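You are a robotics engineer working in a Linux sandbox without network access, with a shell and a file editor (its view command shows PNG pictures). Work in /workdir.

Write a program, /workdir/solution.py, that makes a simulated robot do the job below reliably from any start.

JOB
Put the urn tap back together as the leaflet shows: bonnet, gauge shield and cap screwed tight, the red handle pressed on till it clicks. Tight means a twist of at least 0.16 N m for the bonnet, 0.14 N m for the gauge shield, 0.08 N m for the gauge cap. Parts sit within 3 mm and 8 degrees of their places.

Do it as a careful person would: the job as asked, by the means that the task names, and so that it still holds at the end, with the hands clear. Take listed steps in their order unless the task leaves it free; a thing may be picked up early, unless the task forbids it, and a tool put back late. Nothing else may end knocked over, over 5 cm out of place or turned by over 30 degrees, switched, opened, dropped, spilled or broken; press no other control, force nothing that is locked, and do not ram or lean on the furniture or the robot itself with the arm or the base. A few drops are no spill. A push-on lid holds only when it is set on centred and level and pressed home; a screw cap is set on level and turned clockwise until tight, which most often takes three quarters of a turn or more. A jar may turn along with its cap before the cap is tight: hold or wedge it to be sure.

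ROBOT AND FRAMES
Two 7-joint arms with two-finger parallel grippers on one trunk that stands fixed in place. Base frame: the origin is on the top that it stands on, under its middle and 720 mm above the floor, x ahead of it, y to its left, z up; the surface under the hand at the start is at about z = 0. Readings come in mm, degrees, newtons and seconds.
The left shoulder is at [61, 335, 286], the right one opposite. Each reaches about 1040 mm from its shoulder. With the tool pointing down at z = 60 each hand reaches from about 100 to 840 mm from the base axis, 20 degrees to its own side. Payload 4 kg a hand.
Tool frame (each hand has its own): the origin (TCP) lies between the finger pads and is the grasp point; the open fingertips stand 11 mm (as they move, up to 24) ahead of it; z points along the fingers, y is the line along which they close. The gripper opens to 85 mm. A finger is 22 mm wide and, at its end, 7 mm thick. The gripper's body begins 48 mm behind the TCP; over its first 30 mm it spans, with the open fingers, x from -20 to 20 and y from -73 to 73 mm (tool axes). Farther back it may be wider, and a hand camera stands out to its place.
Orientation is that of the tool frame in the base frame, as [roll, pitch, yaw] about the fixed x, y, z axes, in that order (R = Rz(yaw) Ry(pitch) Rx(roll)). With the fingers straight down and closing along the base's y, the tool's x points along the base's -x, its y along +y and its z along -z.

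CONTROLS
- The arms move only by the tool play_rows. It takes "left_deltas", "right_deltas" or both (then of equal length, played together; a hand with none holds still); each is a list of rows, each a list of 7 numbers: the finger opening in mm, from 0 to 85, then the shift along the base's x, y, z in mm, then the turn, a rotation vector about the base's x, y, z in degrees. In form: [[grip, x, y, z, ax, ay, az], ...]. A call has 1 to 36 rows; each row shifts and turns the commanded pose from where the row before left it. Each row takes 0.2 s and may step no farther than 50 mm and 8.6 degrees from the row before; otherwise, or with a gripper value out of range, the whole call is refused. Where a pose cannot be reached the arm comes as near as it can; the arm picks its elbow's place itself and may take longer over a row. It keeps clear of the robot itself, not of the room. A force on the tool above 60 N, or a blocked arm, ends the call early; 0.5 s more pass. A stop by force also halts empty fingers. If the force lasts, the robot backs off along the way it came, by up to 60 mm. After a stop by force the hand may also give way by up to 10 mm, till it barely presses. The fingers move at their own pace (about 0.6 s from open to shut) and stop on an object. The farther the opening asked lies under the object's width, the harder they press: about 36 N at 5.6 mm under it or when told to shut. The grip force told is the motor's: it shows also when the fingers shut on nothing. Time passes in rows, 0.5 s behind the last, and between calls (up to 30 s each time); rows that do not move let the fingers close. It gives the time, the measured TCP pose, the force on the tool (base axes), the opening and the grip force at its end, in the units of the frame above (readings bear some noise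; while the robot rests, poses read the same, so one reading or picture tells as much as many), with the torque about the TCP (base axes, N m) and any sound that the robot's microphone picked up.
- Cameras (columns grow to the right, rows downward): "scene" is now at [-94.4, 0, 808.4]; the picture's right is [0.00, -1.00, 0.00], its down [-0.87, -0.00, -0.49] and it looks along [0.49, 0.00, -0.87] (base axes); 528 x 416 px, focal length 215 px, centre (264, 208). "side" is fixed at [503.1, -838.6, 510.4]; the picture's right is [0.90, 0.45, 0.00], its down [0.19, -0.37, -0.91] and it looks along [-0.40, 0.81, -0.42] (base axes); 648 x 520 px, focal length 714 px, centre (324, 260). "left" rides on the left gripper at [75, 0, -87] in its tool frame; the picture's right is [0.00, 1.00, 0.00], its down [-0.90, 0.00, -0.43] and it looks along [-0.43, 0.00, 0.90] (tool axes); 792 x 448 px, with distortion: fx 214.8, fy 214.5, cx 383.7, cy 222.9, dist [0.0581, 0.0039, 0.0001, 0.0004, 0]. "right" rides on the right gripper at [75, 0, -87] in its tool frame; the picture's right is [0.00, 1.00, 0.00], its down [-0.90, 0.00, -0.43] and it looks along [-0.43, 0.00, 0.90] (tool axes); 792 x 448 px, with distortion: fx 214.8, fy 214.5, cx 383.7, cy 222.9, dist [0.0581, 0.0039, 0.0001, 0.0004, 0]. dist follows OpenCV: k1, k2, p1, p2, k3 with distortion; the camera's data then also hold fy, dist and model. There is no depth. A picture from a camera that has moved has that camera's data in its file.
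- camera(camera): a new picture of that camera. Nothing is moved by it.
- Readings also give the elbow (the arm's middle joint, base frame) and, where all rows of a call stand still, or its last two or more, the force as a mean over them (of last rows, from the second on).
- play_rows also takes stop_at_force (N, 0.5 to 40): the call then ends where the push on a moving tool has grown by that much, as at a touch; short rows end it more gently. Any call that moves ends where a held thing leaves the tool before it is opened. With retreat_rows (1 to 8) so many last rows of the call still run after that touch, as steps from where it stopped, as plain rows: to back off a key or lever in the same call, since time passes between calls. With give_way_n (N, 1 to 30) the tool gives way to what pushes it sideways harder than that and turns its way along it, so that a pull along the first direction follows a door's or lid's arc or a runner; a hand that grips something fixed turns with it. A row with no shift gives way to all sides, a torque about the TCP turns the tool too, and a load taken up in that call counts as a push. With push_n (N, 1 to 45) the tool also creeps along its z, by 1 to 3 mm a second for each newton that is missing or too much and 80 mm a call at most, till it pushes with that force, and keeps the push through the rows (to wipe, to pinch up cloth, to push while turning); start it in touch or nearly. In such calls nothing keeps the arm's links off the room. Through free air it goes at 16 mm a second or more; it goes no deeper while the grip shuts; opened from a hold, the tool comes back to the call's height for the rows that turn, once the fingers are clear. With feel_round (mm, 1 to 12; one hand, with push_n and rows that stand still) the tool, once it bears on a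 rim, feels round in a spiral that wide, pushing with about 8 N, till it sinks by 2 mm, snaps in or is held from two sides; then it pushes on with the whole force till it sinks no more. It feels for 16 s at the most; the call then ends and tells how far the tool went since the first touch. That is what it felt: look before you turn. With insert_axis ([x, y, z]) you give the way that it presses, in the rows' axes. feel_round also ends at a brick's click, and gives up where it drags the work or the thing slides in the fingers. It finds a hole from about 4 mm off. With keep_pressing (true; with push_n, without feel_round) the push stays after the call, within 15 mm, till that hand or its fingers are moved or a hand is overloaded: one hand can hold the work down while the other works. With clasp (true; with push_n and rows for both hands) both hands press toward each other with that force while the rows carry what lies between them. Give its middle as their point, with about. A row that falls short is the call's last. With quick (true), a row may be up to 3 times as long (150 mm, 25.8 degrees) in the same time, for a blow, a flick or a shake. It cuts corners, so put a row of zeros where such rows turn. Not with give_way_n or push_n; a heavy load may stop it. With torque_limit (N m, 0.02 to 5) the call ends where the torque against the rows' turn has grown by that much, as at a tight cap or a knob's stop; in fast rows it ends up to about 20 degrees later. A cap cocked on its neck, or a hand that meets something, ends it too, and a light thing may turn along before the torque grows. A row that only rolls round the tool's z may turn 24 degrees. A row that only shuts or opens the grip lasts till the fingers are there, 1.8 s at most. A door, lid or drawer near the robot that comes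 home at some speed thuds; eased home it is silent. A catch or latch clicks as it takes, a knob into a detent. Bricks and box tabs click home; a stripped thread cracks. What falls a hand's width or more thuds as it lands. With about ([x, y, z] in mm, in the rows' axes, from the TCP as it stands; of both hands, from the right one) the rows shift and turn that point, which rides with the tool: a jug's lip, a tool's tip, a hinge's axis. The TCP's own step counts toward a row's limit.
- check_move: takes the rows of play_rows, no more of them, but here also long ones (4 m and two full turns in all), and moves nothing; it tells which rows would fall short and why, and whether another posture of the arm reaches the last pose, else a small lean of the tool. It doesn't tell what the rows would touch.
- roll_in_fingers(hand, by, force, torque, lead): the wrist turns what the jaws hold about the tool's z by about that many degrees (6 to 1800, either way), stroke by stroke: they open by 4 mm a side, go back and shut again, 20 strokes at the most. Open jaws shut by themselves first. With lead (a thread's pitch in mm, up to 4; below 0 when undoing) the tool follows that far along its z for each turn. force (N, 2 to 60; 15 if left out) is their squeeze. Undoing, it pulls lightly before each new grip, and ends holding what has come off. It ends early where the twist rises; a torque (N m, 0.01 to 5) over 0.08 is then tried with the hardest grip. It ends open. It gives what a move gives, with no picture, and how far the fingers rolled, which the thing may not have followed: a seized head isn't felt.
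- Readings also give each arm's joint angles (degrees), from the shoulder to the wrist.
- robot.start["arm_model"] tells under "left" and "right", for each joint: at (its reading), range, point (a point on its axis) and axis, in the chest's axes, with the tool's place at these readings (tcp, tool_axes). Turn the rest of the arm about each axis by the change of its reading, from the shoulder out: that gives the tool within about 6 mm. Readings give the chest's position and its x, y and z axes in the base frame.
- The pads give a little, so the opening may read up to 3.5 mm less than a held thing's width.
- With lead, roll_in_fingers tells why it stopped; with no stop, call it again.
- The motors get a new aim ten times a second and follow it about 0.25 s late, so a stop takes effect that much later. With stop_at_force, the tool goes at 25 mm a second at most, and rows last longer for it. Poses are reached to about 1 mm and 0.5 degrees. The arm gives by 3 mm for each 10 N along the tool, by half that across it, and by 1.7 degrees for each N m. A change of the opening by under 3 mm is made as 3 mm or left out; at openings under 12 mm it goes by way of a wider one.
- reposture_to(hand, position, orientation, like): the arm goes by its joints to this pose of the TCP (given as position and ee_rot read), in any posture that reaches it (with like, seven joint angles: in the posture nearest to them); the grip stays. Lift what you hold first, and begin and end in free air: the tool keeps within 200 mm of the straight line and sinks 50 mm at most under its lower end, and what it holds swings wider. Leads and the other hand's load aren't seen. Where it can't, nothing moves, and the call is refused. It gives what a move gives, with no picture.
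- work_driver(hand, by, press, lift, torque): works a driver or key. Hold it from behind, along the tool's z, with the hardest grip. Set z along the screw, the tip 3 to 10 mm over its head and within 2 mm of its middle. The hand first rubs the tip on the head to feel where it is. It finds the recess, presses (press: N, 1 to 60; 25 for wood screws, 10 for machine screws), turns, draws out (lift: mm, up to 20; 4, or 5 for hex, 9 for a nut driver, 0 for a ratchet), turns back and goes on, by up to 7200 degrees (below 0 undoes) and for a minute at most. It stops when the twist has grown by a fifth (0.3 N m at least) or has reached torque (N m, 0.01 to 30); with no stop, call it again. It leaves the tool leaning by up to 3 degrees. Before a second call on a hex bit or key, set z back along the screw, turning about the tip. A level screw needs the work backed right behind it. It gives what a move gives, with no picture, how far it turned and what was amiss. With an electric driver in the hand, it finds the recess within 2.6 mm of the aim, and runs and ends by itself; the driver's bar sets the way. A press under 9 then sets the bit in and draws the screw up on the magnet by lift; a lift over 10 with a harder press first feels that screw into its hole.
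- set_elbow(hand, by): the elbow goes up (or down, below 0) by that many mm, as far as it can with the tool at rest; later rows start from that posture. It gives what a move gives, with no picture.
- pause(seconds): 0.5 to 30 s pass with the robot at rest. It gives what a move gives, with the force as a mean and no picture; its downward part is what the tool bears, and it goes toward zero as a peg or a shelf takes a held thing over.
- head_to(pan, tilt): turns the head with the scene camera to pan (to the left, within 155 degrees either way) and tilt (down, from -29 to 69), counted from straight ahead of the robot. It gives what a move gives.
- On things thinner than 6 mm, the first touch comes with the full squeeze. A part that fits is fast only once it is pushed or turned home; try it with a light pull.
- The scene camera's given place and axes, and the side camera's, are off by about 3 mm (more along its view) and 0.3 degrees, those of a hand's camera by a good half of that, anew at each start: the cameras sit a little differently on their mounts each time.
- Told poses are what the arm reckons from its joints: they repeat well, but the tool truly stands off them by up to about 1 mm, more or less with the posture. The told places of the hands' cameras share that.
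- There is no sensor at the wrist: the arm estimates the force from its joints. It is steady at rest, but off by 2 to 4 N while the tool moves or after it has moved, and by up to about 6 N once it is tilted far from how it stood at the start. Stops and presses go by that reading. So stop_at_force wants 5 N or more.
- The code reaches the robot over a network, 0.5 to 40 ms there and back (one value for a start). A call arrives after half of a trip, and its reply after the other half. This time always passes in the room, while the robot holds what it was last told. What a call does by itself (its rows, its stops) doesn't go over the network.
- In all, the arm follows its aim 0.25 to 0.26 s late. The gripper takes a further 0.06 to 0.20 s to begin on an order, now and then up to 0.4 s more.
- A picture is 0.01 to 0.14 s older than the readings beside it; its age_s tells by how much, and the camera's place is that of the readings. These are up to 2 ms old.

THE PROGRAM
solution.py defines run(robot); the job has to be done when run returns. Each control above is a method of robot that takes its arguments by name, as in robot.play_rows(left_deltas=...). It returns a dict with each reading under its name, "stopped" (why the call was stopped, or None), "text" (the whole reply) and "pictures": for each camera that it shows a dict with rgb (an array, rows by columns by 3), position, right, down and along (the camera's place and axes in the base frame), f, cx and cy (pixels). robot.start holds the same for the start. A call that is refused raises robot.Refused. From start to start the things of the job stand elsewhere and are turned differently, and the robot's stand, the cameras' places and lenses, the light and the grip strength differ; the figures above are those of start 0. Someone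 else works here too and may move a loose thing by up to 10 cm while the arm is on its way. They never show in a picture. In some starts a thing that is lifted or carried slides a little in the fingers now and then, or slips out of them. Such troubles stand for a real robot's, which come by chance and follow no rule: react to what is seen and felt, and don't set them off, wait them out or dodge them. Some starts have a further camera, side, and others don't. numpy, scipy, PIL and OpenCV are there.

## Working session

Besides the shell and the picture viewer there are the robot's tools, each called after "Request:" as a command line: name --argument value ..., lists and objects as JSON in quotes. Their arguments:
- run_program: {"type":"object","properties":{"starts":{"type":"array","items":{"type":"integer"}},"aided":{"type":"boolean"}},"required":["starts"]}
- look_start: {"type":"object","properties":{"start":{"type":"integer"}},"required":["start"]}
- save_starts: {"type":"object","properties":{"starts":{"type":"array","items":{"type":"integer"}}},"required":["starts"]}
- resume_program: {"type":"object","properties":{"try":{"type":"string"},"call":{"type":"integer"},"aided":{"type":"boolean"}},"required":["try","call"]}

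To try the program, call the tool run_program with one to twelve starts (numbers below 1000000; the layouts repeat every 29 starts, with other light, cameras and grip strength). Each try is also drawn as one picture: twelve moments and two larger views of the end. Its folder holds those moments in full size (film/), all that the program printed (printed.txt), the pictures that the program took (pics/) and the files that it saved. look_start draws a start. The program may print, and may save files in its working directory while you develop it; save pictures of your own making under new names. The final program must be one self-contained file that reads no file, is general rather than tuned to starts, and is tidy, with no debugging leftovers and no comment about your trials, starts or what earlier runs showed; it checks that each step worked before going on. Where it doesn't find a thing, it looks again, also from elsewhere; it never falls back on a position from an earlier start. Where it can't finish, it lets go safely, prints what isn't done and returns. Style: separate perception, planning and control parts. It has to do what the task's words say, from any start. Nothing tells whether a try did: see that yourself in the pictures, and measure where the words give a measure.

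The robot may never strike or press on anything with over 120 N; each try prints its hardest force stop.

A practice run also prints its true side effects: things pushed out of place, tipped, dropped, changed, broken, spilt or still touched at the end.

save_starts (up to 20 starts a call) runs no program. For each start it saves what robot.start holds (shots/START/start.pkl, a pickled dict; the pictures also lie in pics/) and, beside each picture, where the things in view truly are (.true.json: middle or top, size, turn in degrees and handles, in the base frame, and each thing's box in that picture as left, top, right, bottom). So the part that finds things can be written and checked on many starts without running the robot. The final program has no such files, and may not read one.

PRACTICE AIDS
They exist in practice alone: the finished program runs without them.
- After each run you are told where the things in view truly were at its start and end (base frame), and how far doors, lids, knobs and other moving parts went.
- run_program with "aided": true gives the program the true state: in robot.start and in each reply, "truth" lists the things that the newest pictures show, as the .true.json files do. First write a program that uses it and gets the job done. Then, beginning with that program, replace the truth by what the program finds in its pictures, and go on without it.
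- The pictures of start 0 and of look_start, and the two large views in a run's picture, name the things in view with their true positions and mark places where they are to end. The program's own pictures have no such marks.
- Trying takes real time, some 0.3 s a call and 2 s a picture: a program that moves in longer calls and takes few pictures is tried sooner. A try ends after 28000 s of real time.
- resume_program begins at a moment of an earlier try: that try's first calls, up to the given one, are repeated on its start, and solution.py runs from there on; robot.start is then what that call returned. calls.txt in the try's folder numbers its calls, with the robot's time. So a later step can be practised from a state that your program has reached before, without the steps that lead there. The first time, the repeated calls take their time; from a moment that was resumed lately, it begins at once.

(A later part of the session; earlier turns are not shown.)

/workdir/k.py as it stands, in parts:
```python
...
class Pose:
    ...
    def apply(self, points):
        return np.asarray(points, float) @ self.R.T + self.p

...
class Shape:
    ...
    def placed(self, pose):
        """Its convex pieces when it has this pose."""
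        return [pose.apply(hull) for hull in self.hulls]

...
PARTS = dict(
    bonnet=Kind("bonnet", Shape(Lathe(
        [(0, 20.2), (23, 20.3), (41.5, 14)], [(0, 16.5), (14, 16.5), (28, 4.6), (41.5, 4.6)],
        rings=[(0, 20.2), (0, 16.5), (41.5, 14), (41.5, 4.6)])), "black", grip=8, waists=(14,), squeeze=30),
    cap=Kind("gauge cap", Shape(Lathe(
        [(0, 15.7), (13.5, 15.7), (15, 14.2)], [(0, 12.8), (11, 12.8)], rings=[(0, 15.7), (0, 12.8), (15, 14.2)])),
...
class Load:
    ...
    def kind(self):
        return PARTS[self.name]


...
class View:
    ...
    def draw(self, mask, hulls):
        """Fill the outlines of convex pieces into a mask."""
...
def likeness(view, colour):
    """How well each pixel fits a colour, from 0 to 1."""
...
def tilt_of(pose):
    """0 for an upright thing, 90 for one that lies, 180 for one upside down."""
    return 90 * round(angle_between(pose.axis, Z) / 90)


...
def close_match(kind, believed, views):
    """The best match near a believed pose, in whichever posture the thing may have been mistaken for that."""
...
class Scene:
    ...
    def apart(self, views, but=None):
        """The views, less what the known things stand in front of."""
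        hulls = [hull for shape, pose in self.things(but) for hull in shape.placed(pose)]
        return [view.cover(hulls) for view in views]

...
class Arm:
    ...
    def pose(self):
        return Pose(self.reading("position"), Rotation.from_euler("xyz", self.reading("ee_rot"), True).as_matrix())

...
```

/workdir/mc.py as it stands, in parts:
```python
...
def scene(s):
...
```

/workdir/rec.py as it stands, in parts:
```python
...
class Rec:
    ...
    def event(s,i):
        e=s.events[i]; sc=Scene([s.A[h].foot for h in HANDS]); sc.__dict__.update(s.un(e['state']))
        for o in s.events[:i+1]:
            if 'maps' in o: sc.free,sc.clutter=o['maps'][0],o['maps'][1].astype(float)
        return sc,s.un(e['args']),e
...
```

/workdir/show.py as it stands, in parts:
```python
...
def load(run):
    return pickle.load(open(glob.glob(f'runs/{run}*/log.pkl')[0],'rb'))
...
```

```bash
cd /workdir && cat mk.sh wrap.py rec.py mkres.py pre1.py tr.sh ed.py t63.py; cat dev.py | head -80; ls runs | tail; ls runs/034_start6 | head -30
```

```text
cat src/*.py dev.py > k.py
cat src/*.py wrap.py > solution.py


# ---------------- development wrapper (not part of the final program)
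import pickle as _pk, time as _tm, traceback as _tb, threading as _th
np.set_printoptions(precision=1, suppress=True, linewidth=220)
_LONG = dict(cup='seat cup', stem='valve stem', spring='valve spring', bonnet='bonnet', handle='tap handle', seal='gauge seal',
             tube='sight tube', shield='gauge shield', cap='gauge cap')
_D = SimpleNamespace(out=None, pics=[], events=[], truth={}, n=0, t=0.0, depth=0, start=None)


def _say(*a):
    print('%3d %6.1f' % (_D.n, _D.t), *a, file=_D.out, flush=True)


class _Proxy:
    def __init__(s, robot):
        s._r, s.start, s.Refused = robot, robot.start, robot.Refused

    def __getattr__(s, name):
        def call(**k):
            _D.n += 1
            try:
                r = getattr(s._r, name)(**k)
            except s.Refused as e:
                _say('REFUSED', name, str(e)[:200])
                raise
            for t in r.get('truth') or []:
                _D.truth[t['name']] = dict(t, n=_D.n)
            if name == 'check_move':
                if 'every row is in reach' not in r['text']:
                    _say('check_move NO', r['text'][:160].replace('\n', ' '))
                return r
            _D.t = r.get('t', _D.t)
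            if name == 'camera':
                p = dict(r['pictures'][k['camera']])
                r['pictures'][k['camera']]['rgb'] = rgb = np.asarray(p['rgb'], np.uint8)
                p['rgb'] = cv2.imencode('.png', rgb)[1]
                _D.pics.append(dict(p, n=_D.n, key=rgb[::50, ::50].tobytes(), truth=r.get('truth')))
                _say('PIC', len(_D.pics) - 1, k['camera'])
                return r
            h = k.get('hand') or ('left' if 'left_deltas' in k else 'right')
            rows = k.get(h + '_deltas')
            if 'short' in r['text'] or 'reach' in r['text']: _say('TEXT', r['text'][r['text'].find('head pan'):][:400].replace('\n', ' '))
            o = {a: b for a, b in k.items() if not a.endswith('_deltas') and a not in ('hand', 'like', 'position', 'orientation')}
            f = lambda a: np.array(r[h + a])
            _say(h[0], name[:4], (len(rows), np.sum(rows, 0)[1:4]) if rows else '', o or '', '->', f('_position'), 'F', f('_wrist_force'),
                 'w', r[h + '_width'], r[h + '_grasp_force'], 'q', np.round(f('_joint angles')).astype(int).tolist(), (r['stopped'] or '')[:90],
                 r.get('heard') or '', r.get('fingers rolled', ''))
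            return r
        return call


def _pack(x):
    if isinstance(x, View):
        key = x.rgb[::50, ::50].tobytes()
        return ('view', next((i for i, p in enumerate(_D.pics) if p['key'] == key), -1), x.pose.p, x.pose.R, cv2.imencode('.png', x.covered)[1])
    if isinstance(x, Pose): return ('pose', x.p, x.R)
    if isinstance(x, Load): return ('load', x.name, _pack(x.pose))
    if isinstance(x, Step): return ('step', x.part)
    if isinstance(x, Kind): return ('kind', x.label)
    if isinstance(x, Match): return ('match', _pack(x.pose), x.score, x.colour)
    if isinstance(x, (list, tuple)): return [_pack(a) for a in x]
    if isinstance(x, dict): return {a: _pack(b) for a, b in x.items()}
    return x


def _desc(name, pose):
    if not pose: return 'none'
    k = PARTS[name]; t = _D.truth.get(_LONG[name])
    s = '%s tilt %.0f yaw %.0f' % (pose.apply(k.middle), angle_between(pose.axis, Z), yaw_of(pose))
    return s + (' TRUE %s tilt %s (n%d)' % (t['centre'], t['tilt'], t['n']) if t else '')


def _trace(cls, name, report):
    inner = getattr(cls, name)
    def outer(self, *a, **k):
        state = _pack({f: getattr(self, f) for f in ('tap', 'block', 'loose', 'fitted', 'ruled_out')})
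        args, t = _pack(a), _tm.process_time()
        _D.depth += 1
        try:
            r = inner(self, *a, **k)
        finally:
            _D.depth -= 1
        if not _D.depth:
            _D.events.append(dict(what=name, n=_D.n, state=state, args=args, result=_pack(r), truth=dict(_D.truth)))
            if name == 'survey' and self.clutter is not None:
                _D.events[-1]['maps'] = (self.free, self.clutter.astype(np.float16))
            _say('E%d' % (len(_D.events) - 1), name.upper(), '%.1fs' % (_tm.process_time() - t), report(self, r, *a))
        return r
    setattr(cls, name, outer)


_trace(Scene, 'survey', lambda s, r, *a: 'tap %s block %s\n' % (s.tap and (s.tap.p, round(yaw_of(s.tap), 1)), s.block and s.block.p)
       + '\n'.join('      %s %s' % (n, _desc(n, s.loose.get(n))) for n in PARTS if n not in s.fitted))
_trace(Scene, 'sight', lambda s, r, n, *a: n + ' ' + _desc(n, s.loose.get(n)))
_trace(Scene, 'sight_load', lambda s, r, load, v, tool, *a: '%s slid %s %.2f %.2f held %s ax %s | %s' % (load.name, r, s.dbg[0].score, s.dbg[1].score, load.pose.p, load.pose.axis * 57.3, _desc(load.name, tool @ load.pose)))
_trace(Scene, 'sight_target', lambda s, r, *a: 'meets %s rests %s tap %s' % (*r, s.tap.p))
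for _n in ('sight_fitted',):
    if hasattr(Scene, _n):
        _trace(Scene, _n, lambda s, r, step, *a: '%s %s | %s' % (step.part, r, _desc(step.part, s.fitted.get(step.part) or s.loose.get(step.part))))
_mit = Scene.match_in_tap
def _mit2(s, n, g, *a):
    o = _mit(s, n, g, *a); r = s.dbg; _say('MATCH score %.2f col %.2f off %s | %s' % (r.score, r.colour, r.pose.p - g.p, _desc(n, r.pose))); return o
Scene.match_in_tap = _mit2


def _mark(name, report=lambda *a: ''):
    inner = getattr(Assembler, name)
    def outer(self, *a, **k):
        _say('>>', name, report(*a, **k))
        try:
            return inner(self, *a, **k)
        except Trouble as e:
            _say('!! TROUBLE in', name, e)
            raise
    setattr(Assembler, name, outer)


_mark('assemble', lambda step, *a: '=================== ' + step.part)
_mark('take', lambda n, p: '%s cost %.1f lean %.0f' % (p.hand, p.cost, angle_between(p.poses[3].axis, -Z)))
for _n in ('set_down', 'lower', 'inspect', 'recover', 'survey'):
    _mark(_n, lambda *a, **k: '')
_run = run


def run(robot):
    _D.out = open('trace.txt', 'w')
    for t in robot.start.get('truth') or []:
        _D.truth[t['name']] = dict(t, n=0)
    try:
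        _run(_Proxy(robot))
    except BaseException:
        _say(_tb.format_exc())
        print(_tb.format_exc()[-600:])
    finally:
        print('calls', _D.n, 't', _D.t, 'cpu %.0f' % _tm.process_time())
        _pk.dump(dict(pics=_D.pics, events=_D.events, start={k: v for k, v in robot.start.items() if k != 'pictures'}), open('rec.pkl', 'wb'))
from k import *
class Rec:
    def __init__(s,run,start=None):
        d=glob.glob(f'runs/{int(run):03d}_start{"*" if start is None else start}')[0]; s.dir=d
        s.__dict__.update(pickle.load(open(d+'/rec.pkl','rb')))
        if 'arm_model' not in s.start: s.start=pickle.load(open(glob.glob('runs/034_start'+d.split('start')[1])[0]+'/rec.pkl','rb'))['start']
        st=s.start; chest=Pose(np.array(st["chest position"],float),Rotation.from_matrix(np.array(st["chest axes"],float).T).as_matrix())
        s.A={h:ArmModel(st['arm_model'][h],chest) for h in HANDS}; s.views={}
    def pic(s,i):
        p=dict(s.pics[i]); p['rgb']=cv2.imdecode(p['rgb'],1); return p
    def un(s,x):
        if isinstance(x,tuple):
            if x[0]=='view':
                if x[1] not in s.views: s.views[x[1]]=View(s.pic(x[1]))
                v=copy(s.views[x[1]]); v.pose=Pose(x[2],x[3]); v.covered=cv2.imdecode(x[4],0); v.index=x[1]; return v
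            if x[0]=='pose': return Pose(x[1],x[2])
            if x[0]=='load': return Load(x[1],s.un(x[2]))
            if x[0]=='step': return step_of(x[1])
            if x[0]=='kind': return next(k for k in [TAP,BLOCK,*PARTS.values()] if k.label==x[1])
            if x[0]=='match': return Match(s.un(x[1]),x[2],0,x[3])
        if isinstance(x,list): return [s.un(a) for a in x]
        if isinstance(x,dict): return {a:s.un(b) for a,b in x.items()}
        return x
    def event(s,i):
        e=s.events[i]; sc=Scene([s.A[h].foot for h in HANDS]); sc.__dict__.update(s.un(e['state']))
        for o in s.events[:i+1]:
            if 'maps' in o: sc.free,sc.clutter=o['maps'][0],o['maps'][1].astype(float)
        return sc,s.un(e['args']),e
def edgepts(shape,pose,v):
    p,_=shape.edges(pose.local(v.pose.p)); return pose.apply(p)
def truepose(name,e):
    t=e['truth'].get(PARTS[name].label); return t and np.array(t['centre'])
# mkres.py RUN START CALL prelude.py : solution.py for resume_program; prelude defines go(job, robot)
from rec import *
import base64,zlib,subprocess
run,s,call=map(int,sys.argv[1:4]); R=Rec(run,s)
ev=[i for i,e in enumerate(R.events) if e['n']<=call]; e=R.events[ev[-1]+1 if ev[-1]+1<len(R.events) else ev[-1]]
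mounts={}
for i,x in enumerate(R.events):
    if x['what']=='sight_load':
        _,v,tool,_=R.un(x['args']); h=R.pics[v.index].get('hand') or None
        # which hand: the trace names it
        h=[l.split()[4] for l in open(R.dir+'/trace.txt') if ' PIC %d '%v.index in l][0]
        m=tool.inverse()@v.pose; mounts[h]=(m.p,m.R)
for h in HANDS: mounts.setdefault(h,list(mounts.values())[0])
keep={k:R.start[k] for k in('arm_model','chest position','chest axes')}
blob=base64.b64encode(zlib.compress(pickle.dumps(dict(start=keep,mounts=mounts,state=e['state'])))).decode()
subprocess.run('sh mk.sh',shell=True)
open('solution.py','a').write('''
import base64,zlib
_S=_pk.loads(zlib.decompress(base64.b64decode(%r)))
def _un(x):
    if isinstance(x,tuple) and x[0]=='pose': return Pose(x[1],x[2])
    if isinstance(x,dict): return {a:_un(b) for a,b in x.items()}
    return x
camera_mount=lambda picture,tool: Pose(*_S['mounts'][picture])
def _run(robot):
    robot.start={**robot.start,**_S['start'],'pictures':{h:h for h in HANDS}}
    job=Assembler(robot)
    for f in('tap','block','loose','fitted'): setattr(job.scene,f,_un(_S['state'][f]))
    go(job,robot)
'''%blob+open(sys.argv[4]).read())
def go(job,robot):
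    arm=job.arms['right']; arm.asked_opening=10; job.arm=arm
    arm.move(arm.aim.at_height(260)); arm.move(arm.aim.shifted([90,-130,0])); arm.move(arm.aim.at_height(120)); arm.creep(-19.5*Z); arm.let_go(28); arm.move(arm.aim.shifted(60*Z))
    del job.scene.fitted['seal']; job.scene.loose={}
    job.survey('tube'); job.scene.loose.pop('seal',None)
    step=step_of('seal'); print('inspect',job.inspect(step),'seal' in job.scene.loose)
    for st in STEPS[5:]: print(st.part,job.carry_out(st))
    job.withdraw(STEPS[-1])
#!/bin/sh
# tr.sh run start : events only
f=$(ls -d runs/$(printf %03d $1)_start${2:-*})/trace.txt
grep -E "TROUBLE|SIGHT|MATCH|>>|REFUSED|check_move|roll|stopped|thud|snap|push_n|SURVEY" $f | cut -c1-${3:-190}
def sub(f,a,b,n=1):
    f=f if '/' in f or f.endswith('.py') else __import__('glob').glob(f'src/{f}_*.py')[0]
    s=open(f).read(); assert s.count(a)>=1,(f,a); open(f,'w').write(s.replace(a,b) if n==0 else s.replace(a,b,n))
def between(f,a,b,new):
    """replace from the start of a up to (not including) b; b None = end of file"""
    f=__import__('glob').glob(f'src/{f}_*.py')[0]
    s=open(f).read(); i=s.index(a); j=s.index(b,i) if b else len(s); open(f,'w').write(s[:i]+new+s[j:])
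from rec import *
import k as K
rows=[]
for d in sorted(glob.glob('runs/03[2-7]_start*/rec.pkl')):
    run,s=int(d[5:8]),int(d.split('start')[1].split('/')[0]); 
    try: R=Rec(run,s)
    except KeyError:
        R=Rec.__new__(Rec); R.__dict__.update(pickle.load(open(d,'rb'))); R.A=Rec(34,6).A; R.views={}
    for i,e in enumerate(R.events):
        if e['what']!='sight': continue
        sc,(name,views),e=R.event(i); kind=PARTS[name]; b=sc.loose.pop(name)
        if b.p[2]>50 or name=='tube' and level_distance(b.p,sc.block.p)<30: continue
        m=close_match(kind,b,sc.apart(views[-1:])); t=e['truth'].get(kind.label)
        if not t: continue
        err=np.linalg.norm(m.pose.apply(kind.middle)-t['centre']); errb=np.linalg.norm(b.apply(kind.middle)-t['centre'])
        rows.append((run,s,i,name,len(views),m.score,m.colour,m.edges,err,errb,tilt_of(m.pose),t['tilt']))
pickle.dump(rows,open('v/sights.pkl','wb'))
for n in PARTS:
    for good in (True,False):
        r=[x for x in rows if x[3]==n and (x[9]<12)==good]
        if r:
            print(n,'true ' if good else 'FALSE',len(r),'score',np.percentile([x[5] for x in r],[0,10,50,90,100]),'col',np.percentile([x[6] for x in r],[0,10,50,100]),'edges',np.percentile([x[7] for x in r],[0,50]))
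            if good: 
                for x in r:
                    if x[5]<0.5 or x[6]<0.4 or x[8]>3: print('      ',x[:5],np.array(x[5:]))
import pickle,glob,json,sys,time
from sheet import sheet
np.set_printoptions(precision=2,suppress=True,linewidth=200)
def tri(obs):
    A=np.zeros((3,3));b=np.zeros(3)
    for v,px in obs:
        d=v.rays([px])[0];M=np.eye(3)-np.outer(d,d);A+=M;b+=M@v.pose.p
    p=np.linalg.solve(A,b)
    return p,[np.linalg.norm(v.project(p)-px).round(1) for v,px in obs]
def loadpic(f):
    d=json.load(open(f[:-4]+'.json')); d['rgb']=cv2.imread(f)[:,:,::-1].copy(); return d
def toolpose(r,h): return Pose(np.array(r[h+'_position'],float), Rotation.from_euler('xyz',r[h+'_ee_rot'],degrees=True).as_matrix())
def zoom(v,centre,half=50,k=5,pts=(),gain=1.0,cols=((0,0,255),(255,0,0),(0,255,255),(255,0,255))):
    c=np.round(v.project(np.array(centre,float)) if len(centre)==3 else centre).astype(int)
    hx,hy=(half,half) if np.isscalar(half) else half
    M=np.array([[k,0,(hx-c[0])*k],[0,k,(hy-c[1])*k]],float)
    im=cv2.warpAffine(cv2.convertScaleAbs(v.rgb[:,:,::-1],alpha=gain),M,(int(2*hx*k),int(2*hy*k)),flags=cv2.INTER_CUBIC)
    for P,col in zip(pts,cols):
        P=np.asarray(P,float)
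        if len(P)==0: continue
        for u in (v.project(P) if P.shape[-1]==3 else P).reshape(-1,2):
            u=M@[*u,1]
            if abs(u).max()<5000: cv2.circle(im,(int(u[0]*8),int(u[1]*8)),8,col,-1,cv2.LINE_AA,3)
    return im
def circ(c,r,n=60,R=np.eye(3)):
    a=np.linspace(0,2*np.pi,n,endpoint=False); return np.array(c)+r*np.stack([np.cos(a),np.sin(a),0*a],1)@R.T
def seg(a,b,n=20): return np.linspace(np.array(a,float),np.array(b,float),n)
def boxpts(lo,hi,n=15):
    c=np.array([[x,y,z] for x in (lo[0],hi[0]) for y in (lo[1],hi[1]) for z in (lo[2],hi[2])],float)
    return np.vstack([seg(c[i],c[j],n) for i in range(8) for j in range(i) if bin(i^j).count('1')==1])
from scipy.optimize import least_squares
MOUNT={'left':Pose(np.array([74.5,0.2,-86.7]),Rotation.from_matrix(np.array([[0,1,0],[-.903,0,-.43],[-.43,0,.903]]).T).as_matrix())}
def delta(v): return Pose(np.array(v[:3],float),Rotation.from_rotvec(np.radians(v[3:6])).as_matrix())
def paramfit(build,x0,views,prior=None,reaches=(5,3,2,1.5,1.5,1.2),verbose=True):
    """build(x,k,eye=None)->(shape,pose,campose); numeric fit with fixed sample topology per round"""
    x=np.array(x0,float)
    def raw(x,k):
        sh,pose,cp=build(x,k); eye=pose.local(cp.p)
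        S=[]
        for piece,pp in sh.drawn:
            S.append(rawedges(piece,pp.local(eye),pp))
        p,t=joined(S); return sh,pose,cp,eye,p,t
    for reach in reaches:
        data=[]
        for k,v in enumerate(views):
            sh,pose,cp,eye,p,t=raw(x,k); v.pose=cp
            keep=~sh.hides(p,eye)&v.sees(v.project(pose.apply(p)))
            u,n=v.normals(pose.apply(p[keep]),t[keep]@pose.R.T)
            o,w=v.nearest_edges(u,n,reach); data.append((keep,u+o[:,None]*n,n,np.sqrt(w/(1+(o/max(reach/3,0.35))**2))))
        def res(y):
            R=[]
            for k,v in enumerate(views):
                sh,pose,cp,eye,p,t=raw(y,k); v.pose=cp; keep,u,n,w=data[k]
                R.append(w*((v.project(pose.apply(p[keep]))-u)*n).sum(1))
            if prior is not None: R.append((y-x0)/np.array(prior)*0.8)
            return np.concatenate(R)
        r=least_squares(res,x,max_nfev=3,method='trf',x_scale='jac'); x=r.x
        res(x)
    if verbose: print('median res',np.median(abs(r.fun)))
    return x,data
def rawedges(piece,eye,pp):
    def ls(a,b,n): 
        return a+(np.arange(n)[:,None]+.5)/n*(b-a),np.tile(unit(b-a),(n,1))
    if isinstance(piece,Block):
        S=[ls(piece.corners[i],piece.corners[i|b],24) for i in range(8) for b in (1,2,4) if not i&b]
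    else:
        a=np.linspace(0,2*np.pi,48,endpoint=False)
        S=[(np.column_stack([r*np.cos(a),r*np.sin(a),h+0*a]),np.column_stack([-np.sin(a),np.cos(a),0*a])) for h,r in piece.rings]
        for (h0,r0),(h1,r1) in zip(piece.outline,piece.outline[1:]):
            if piece.sides and h1-h0>0.01:
                c=(r0+(r1-r0)/(h1-h0)*(eye[2]-h0))/max(np.hypot(*eye[:2]),1e-6)
                for s in (-1,1):
                    out=heading(bearing(eye)+s*np.degrees(np.arccos(np.clip(c,-1,1))))
                    k=1 if abs(c)<1 else 0.5
                    S.append(ls(k*r0*out+h0*Z,k*r1*out+h1*Z,12))
    p,t=joined(S); return pp.apply(p),t@pp.R.T
033_start7
034_start0
034_start1
034_start2
034_start24
034_start25
034_start6
035_start6
036_start6
037_start6
calls.txt
film
film.png
pics
printed.txt
rec.pkl
solution.py
trace.txt
```

```bash
cd /workdir && grep -h "MATCH" runs/03[2-7]_start*/trace.txt | awk '{print $5,$7,$0}' | cut -c1-10 >/dev/null; for f in runs/03[2-7]_start*/trace.txt; do grep -A1 "MATCH" $f | grep -B1 "SIGHT_FITTED" | grep -v "^--" | paste - - | awk -v f=$f '{for(i=1;i<=NF;i++) if($i=="SIGHT_FITTED") print $(i+2),$(i+3),$5,$7,substr(f,6,11)}'; done | sort | awk '{k=$1" "$2; a[k]=a[k]" "$3"/"$4} END{for(k in a) print k, a[k]}' | sort; grep -c "slipped" runs/03[0-7]_start*/trace.txt; grep -h "TROUBLE in" runs/03[2-4]_start*/trace.txt | sed 's/.*TROUBLE in//' | sort | uniq -c
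```

```text
bonnet True  0.68/0.79 0.69/0.80 0.69/0.84 0.71/0.83 0.72/0.79 0.75/0.81 0.78/0.78 0.80/0.76 0.82/0.63 0.82/0.64 0.82/0.64
cap True  0.92/0.58 0.92/0.60 0.93/0.59 0.93/0.59
cup False  0.31/0.00 0.32/0.00 0.41/0.00 0.42/0.00
cup True  0.61/0.60 0.67/0.65 0.67/0.71 0.68/0.60 0.69/0.60 0.70/0.62 0.73/0.67 0.73/0.67 0.75/0.66 0.75/0.68 0.78/0.60 0.78/0.69
handle False  0.70/0.93
handle True  0.65/0.96 0.68/0.97 0.69/0.97 0.71/0.97 0.74/0.97 0.75/0.97 0.75/0.98 0.75/0.99
seal False  0.37/0.35 0.57/0.38 0.61/0.35 0.65/0.87 0.65/0.90 0.67/0.86 0.68/0.86 0.68/0.91 0.71/0.60 0.71/0.85 0.71/0.85 0.71/0.90 0.72/0.90 0.74/0.56 0.74/0.72 0.74/0.85 0.75/0.88 0.78/0.74 0.78/0.87 0.79/0.84 0.80/0.86 0.82/0.79 0.83/0.86
shield True  0.37/0.76 0.66/0.95 0.72/0.80 0.78/0.95 0.78/0.97 0.81/0.95
spring True  0.44/0.28 0.48/0.27 0.48/0.27 0.50/0.31 0.51/0.30 0.52/0.28 0.55/0.28 0.58/0.27 0.59/0.30 0.59/0.33 0.60/0.36 0.68/0.36
stem True  0.57/0.68 0.62/0.66 0.64/0.69 0.67/0.59 0.69/0.68 0.70/0.55 0.70/0.65 0.76/0.62 0.77/0.63 0.78/0.56 0.78/0.65 0.82/0.69
tube True  0.42/0.27 0.62/0.65 0.65/0.62 0.68/0.50 0.71/0.62
runs/032_start0/trace.txt:0
runs/032_start1/trace.txt:0
runs/032_start7/trace.txt:0
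runs/033_start0/trace.txt:0
runs/033_start2/trace.txt:0
runs/033_start3/trace.txt:0
runs/033_start7/trace.txt:0
runs/034_start0/trace.txt:0
runs/034_start1/trace.txt:0
runs/034_start2/trace.txt:0
runs/034_start24/trace.txt:0
runs/034_start25/trace.txt:0
runs/034_start6/trace.txt:3
runs/037_start6/trace.txt:0
     10  assemble it does not go in
      4  assemble it does not sit in its place
      6  assemble it has slid in the fingers
      2  assemble it has slipped out of the fingers
     15  assemble it is not to be seen
     29  assemble no hand can get at it
      1  assemble stopped in row 1 (left hand): the held thing left the tool; the commanded pose is now the measured one
      1  assemble the fingers did not close on it
     11  assemble the hand fell short of where it was sent
      4  inspect it does not sit in its place
      1  inspect the hand fell short of where it was sent
      6  lower it has slid in the fingers
      1  lower it has slipped out of the fingers
     15  survey it is not to be seen
      1  take stopped in row 1 (left hand): the held thing left the tool; the commanded pose is now the measured one
      1  take the fingers did not close on it
```

```bash
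cd /workdir && python - <<'E'
import pickle,numpy as np
np.set_printoptions(precision=2,suppress=True,linewidth=200)
rows=pickle.load(open('v/sights.pkl','rb'))
for x in rows:
    if x[9]>=12 and x[3] in('shield','spring','tube','stem','cup','bonnet','handle','seal'): print(x[:5],np.array(x[5:]))
import json,glob
for t in json.load(open(glob.glob('shots/6/pics/*scene.true.json')[0])): 
    print(t if isinstance(t,str) else {k:t[k] for k in t if k in('name','centre','size')})
E
```

```text
(33, 3, 32, 'bonnet', 2) [ 0.05  0.   97.   61.32 68.69  0.    0.  ]
(34, 25, 16, 'spring', 2) [  0.03   0.   108.    61.85  57.92   0.     0.  ]
(34, 6, 56, 'handle', 1) [  0.14   0.03 147.    38.61  43.33   0.    88.  ]
(37, 6, 29, 'tube', 1) [  0.31   0.41 246.   458.18 467.    90.     0.  ]
(37, 6, 30, 'tube', 1) [  0.49   0.41 246.   457.75 458.18  90.     0.  ]
(37, 6, 31, 'tube', 2) [  0.3    0.3  245.   450.02 457.75  90.     0.  ]
(37, 6, 32, 'tube', 1) [  0.3    0.47 246.   451.35 450.02  90.     0.  ]
(37, 6, 33, 'tube', 1) [  0.42   0.57 246.   446.99 451.35  90.     0.  ]
(37, 6, 34, 'tube', 1) [  0.44   0.67 246.   442.2  446.99  90.     0.  ]
(37, 6, 35, 'tube', 1) [  0.42   0.62 246.   437.93 442.2   90.     0.  ]
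(37, 6, 36, 'tube', 1) [  0.44   0.73 246.   436.4  437.93  90.     0.  ]
(37, 6, 37, 'tube', 2) [  0.45   0.64 245.   427.04 436.4   90.     0.  ]
(37, 6, 38, 'tube', 1) [  0.46   0.69 246.   436.38 427.04  90.     0.  ]
(37, 6, 39, 'tube', 1) [  0.57   0.76 246.   434.76 436.38  90.     0.  ]
(37, 6, 40, 'tube', 2) [  0.46   0.59 245.   424.17 434.76  90.     0.  ]
(37, 6, 41, 'tube', 1) [  0.34   0.74 247.   433.08 424.17  90.     0.  ]
(37, 6, 42, 'tube', 1) [  0.37   0.71 246.   435.39 433.08  90.     0.  ]
(37, 6, 43, 'tube', 1) [  0.4    0.63 247.   442.45 435.39  90.     0.  ]
(37, 6, 44, 'tube', 1) [  0.41   0.76 246.   431.73 442.45  90.     0.  ]
(37, 6, 45, 'tube', 1) [  0.42   0.83 246.   437.74 431.73  90.     0.  ]
(37, 6, 46, 'tube', 1) [  0.38   0.62 247.   441.82 437.74  90.     0.  ]
(37, 6, 47, 'tube', 1) [  0.37   0.73 246.   434.23 441.82  90.     0.  ]
(37, 6, 48, 'tube', 1) [  0.27   0.79 246.   429.32 434.23  90.     0.  ]
(37, 6, 49, 'tube', 1) [  0.05   0.05 248.    75.62  69.16  90.     0.  ]
(37, 6, 51, 'shield', 1) [  0.45   0.86 391.   862.39 860.02  90.    93.  ]
(37, 6, 52, 'shield', 2) [  0.45   0.88 388.   870.18 862.39  90.    93.  ]
(37, 6, 53, 'shield', 1) [  0.61   0.89 275.   859.6  870.18  90.    93.  ]
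(37, 6, 54, 'shield', 1) [  0.48   0.9  391.   867.84 859.6   90.    93.  ]
(37, 6, 55, 'shield', 1) [  0.58   0.88 280.   858.75 867.84  90.    93.  ]
(37, 6, 56, 'shield', 1) [  0.49   0.9  391.   867.99 858.75  90.    93.  ]
(37, 6, 57, 'shield', 1) [  0.57   0.89 280.   858.61 867.99  90.    93.  ]
(37, 6, 58, 'shield', 1) [  0.5    0.9  391.   868.82 858.61  90.    93.  ]
(37, 6, 59, 'shield', 1) [  0.35   0.87 276.   858.63 868.82  90.    93.  ]
time_s
things
```

```bash
cd /workdir && sh mk.sh && cat > t65.py <<'E'
from rec import *
def share(kind,pose,view,col):
    mask=view.draw(np.zeros_like(view.covered),kind.shape.placed(pose))>view.covered
    return likeness(view,col)[mask].mean()
for d in sorted(glob.glob('runs/03[2-7]_start*/rec.pkl')):
    run,s=int(d[5:8]),int(d.split('start')[1].split('/')[0]); 
    try: R=Rec(run,s)
    except KeyError:
        R=Rec.__new__(Rec); R.__dict__.update(pickle.load(open(d,'rb'))); R.A=Rec(34,6).A; R.views={}
    n=0
    for i,e in enumerate(R.events):
        if e['what']!='sight' or e['args'][0]!='cap': continue
        n+=1
        if n>14: break
        sc,(name,views),e=R.event(i); kind=PARTS[name]; b=sc.loose.pop(name)
        if b.p[2]>50: continue
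        v=sc.apart(views[-1:]); m=close_match(kind,b,v); t=e['truth'].get(kind.label)
        print(run,s,i,'err %.0f tilt %d score %.2f col %.2f mat %.2f bare %.2f'%(np.linalg.norm(m.pose.apply(kind.middle)-t['centre']),tilt_of(m.pose),m.score,m.colour,share(kind,m.pose,v[0],'mat'),share(kind,m.pose,v[0],'bare')))
for t in json.load(open(glob.glob('shots/6/pics/*scene.true.json')[0]))['things']: print({k:t[k] for k in t if k in('name','centre','size')})
E
python t65.py
```

```text
34 0 73 err 1 tilt 0 score 1.03 col 0.85 mat 0.00 bare 0.00
34 0 74 err 1 tilt 0 score 0.72 col 0.95 mat 0.00 bare 0.00
34 1 92 err 1 tilt 0 score 1.03 col 0.59 mat 0.00 bare 0.00
34 1 93 err 1 tilt 0 score 0.88 col 0.98 mat 0.00 bare 0.00
34 2 77 err 1 tilt 0 score 1.03 col 0.99 mat 0.00 bare 0.00
34 2 78 err 1 tilt 0 score 0.90 col 0.95 mat 0.00 bare 0.00
34 25 73 err 1 tilt 0 score 1.03 col 1.00 mat 0.00 bare 0.00
34 25 74 err 1 tilt 0 score 0.94 col 0.73 mat 0.00 bare 0.00
37 6 77 err 1 tilt 0 score 1.03 col 0.92 mat 0.00 bare 0.00
37 6 78 err 1 tilt 0 score 0.86 col 0.23 mat 0.00 bare 0.00
37 6 79 err 3 tilt 0 score 0.94 col 0.18 mat 0.00 bare 0.00
37 6 81 err 239 tilt 180 score 0.40 col 0.37 mat 0.00 bare 0.00
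37 6 82 err 240 tilt 180 score 0.57 col 0.26 mat 0.01 bare 0.01
37 6 83 err 233 tilt 180 score 0.53 col 0.88 mat 0.04 bare 0.04
37 6 84 err 239 tilt 180 score 0.47 col 0.44 mat 0.01 bare 0.01
37 6 85 err 240 tilt 180 score 0.56 col 0.32 mat 0.02 bare 0.02
37 6 86 err 233 tilt 180 score 0.63 col 0.87 mat 0.05 bare 0.05
37 6 87 err 240 tilt 180 score 0.57 col 0.52 mat 0.01 bare 0.01
37 6 88 err 240 tilt 180 score 0.56 col 0.39 mat 0.02 bare 0.02
37 6 89 err 233 tilt 180 score 0.56 col 0.87 mat 0.05 bare 0.05
37 6 90 err 240 tilt 180 score 0.54 col 0.54 mat 0.01 bare 0.01
37 6 91 err 240 tilt 180 score 0.53 col 0.41 mat 0.02 bare 0.02
{'name': 'seat cup', 'centre': [61.0, -127.0, 11.0], 'size': [21.0, 21.0, 22.0]}
{'name': 'valve stem', 'centre': [181.0, 155.0, 26.0], 'size': [16.0, 16.0, 52.0]}
{'name': 'valve spring', 'centre': [150.0, -183.0, 8.0], 'size': [15.0, 15.0, 16.0]}
{'name': 'gauge seal', 'centre': [302.0, -302.0, 4.0], 'size': [14.0, 14.0, 8.0]}
{'name': 'sight tube', 'centre': [260.0, 171.0, 54.0], 'size': [14.0, 14.0, 100.0]}
{'name': 'bonnet', 'centre': [83.0, 71.0, 21.0], 'size': [41.0, 41.0, 41.0]}
{'name': 'tap handle', 'centre': [108.0, 229.0, 9.0], 'size': [21.0, 20.0, 50.0]}
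{'name': 'gauge shield', 'centre': [255.0, 321.0, 14.0], 'size': [32.0, 32.0, 96.0]}
{'name': 'gauge cap', 'centre': [213.0, -195.0, 8.0], 'size': [32.0, 32.0, 15.0]}
{'name': 'leaflet', 'centre': [453.0, 11.0, 133.0], 'size': [420.0, 193.0, 265.0]}
{'name': 'spacer bush', 'centre': [335.0, -332.0, 8.0], 'size': [24.0, 24.0, 16.0]}
{'name': 'draining block', 'centre': [269.0, 194.0, 9.0], 'size': [100.0, 40.0, 18.0]}
{'name': 'wash jet', 'centre': [267.0, -339.0, 17.0], 'size': [18.0, 18.0, 22.0]}
{'name': 'wash jet', 'centre': [267.0, -383.0, 17.0], 'size': [18.0, 18.0, 22.0]}
{'name': 'wash jet', 'centre': [222.0, -339.0, 17.0], 'size': [18.0, 18.0, 22.0]}
{'name': 'thrust washer', 'centre': [335.0, -397.0, 3.0], 'size': [34.0, 34.0, 6.0]}
```

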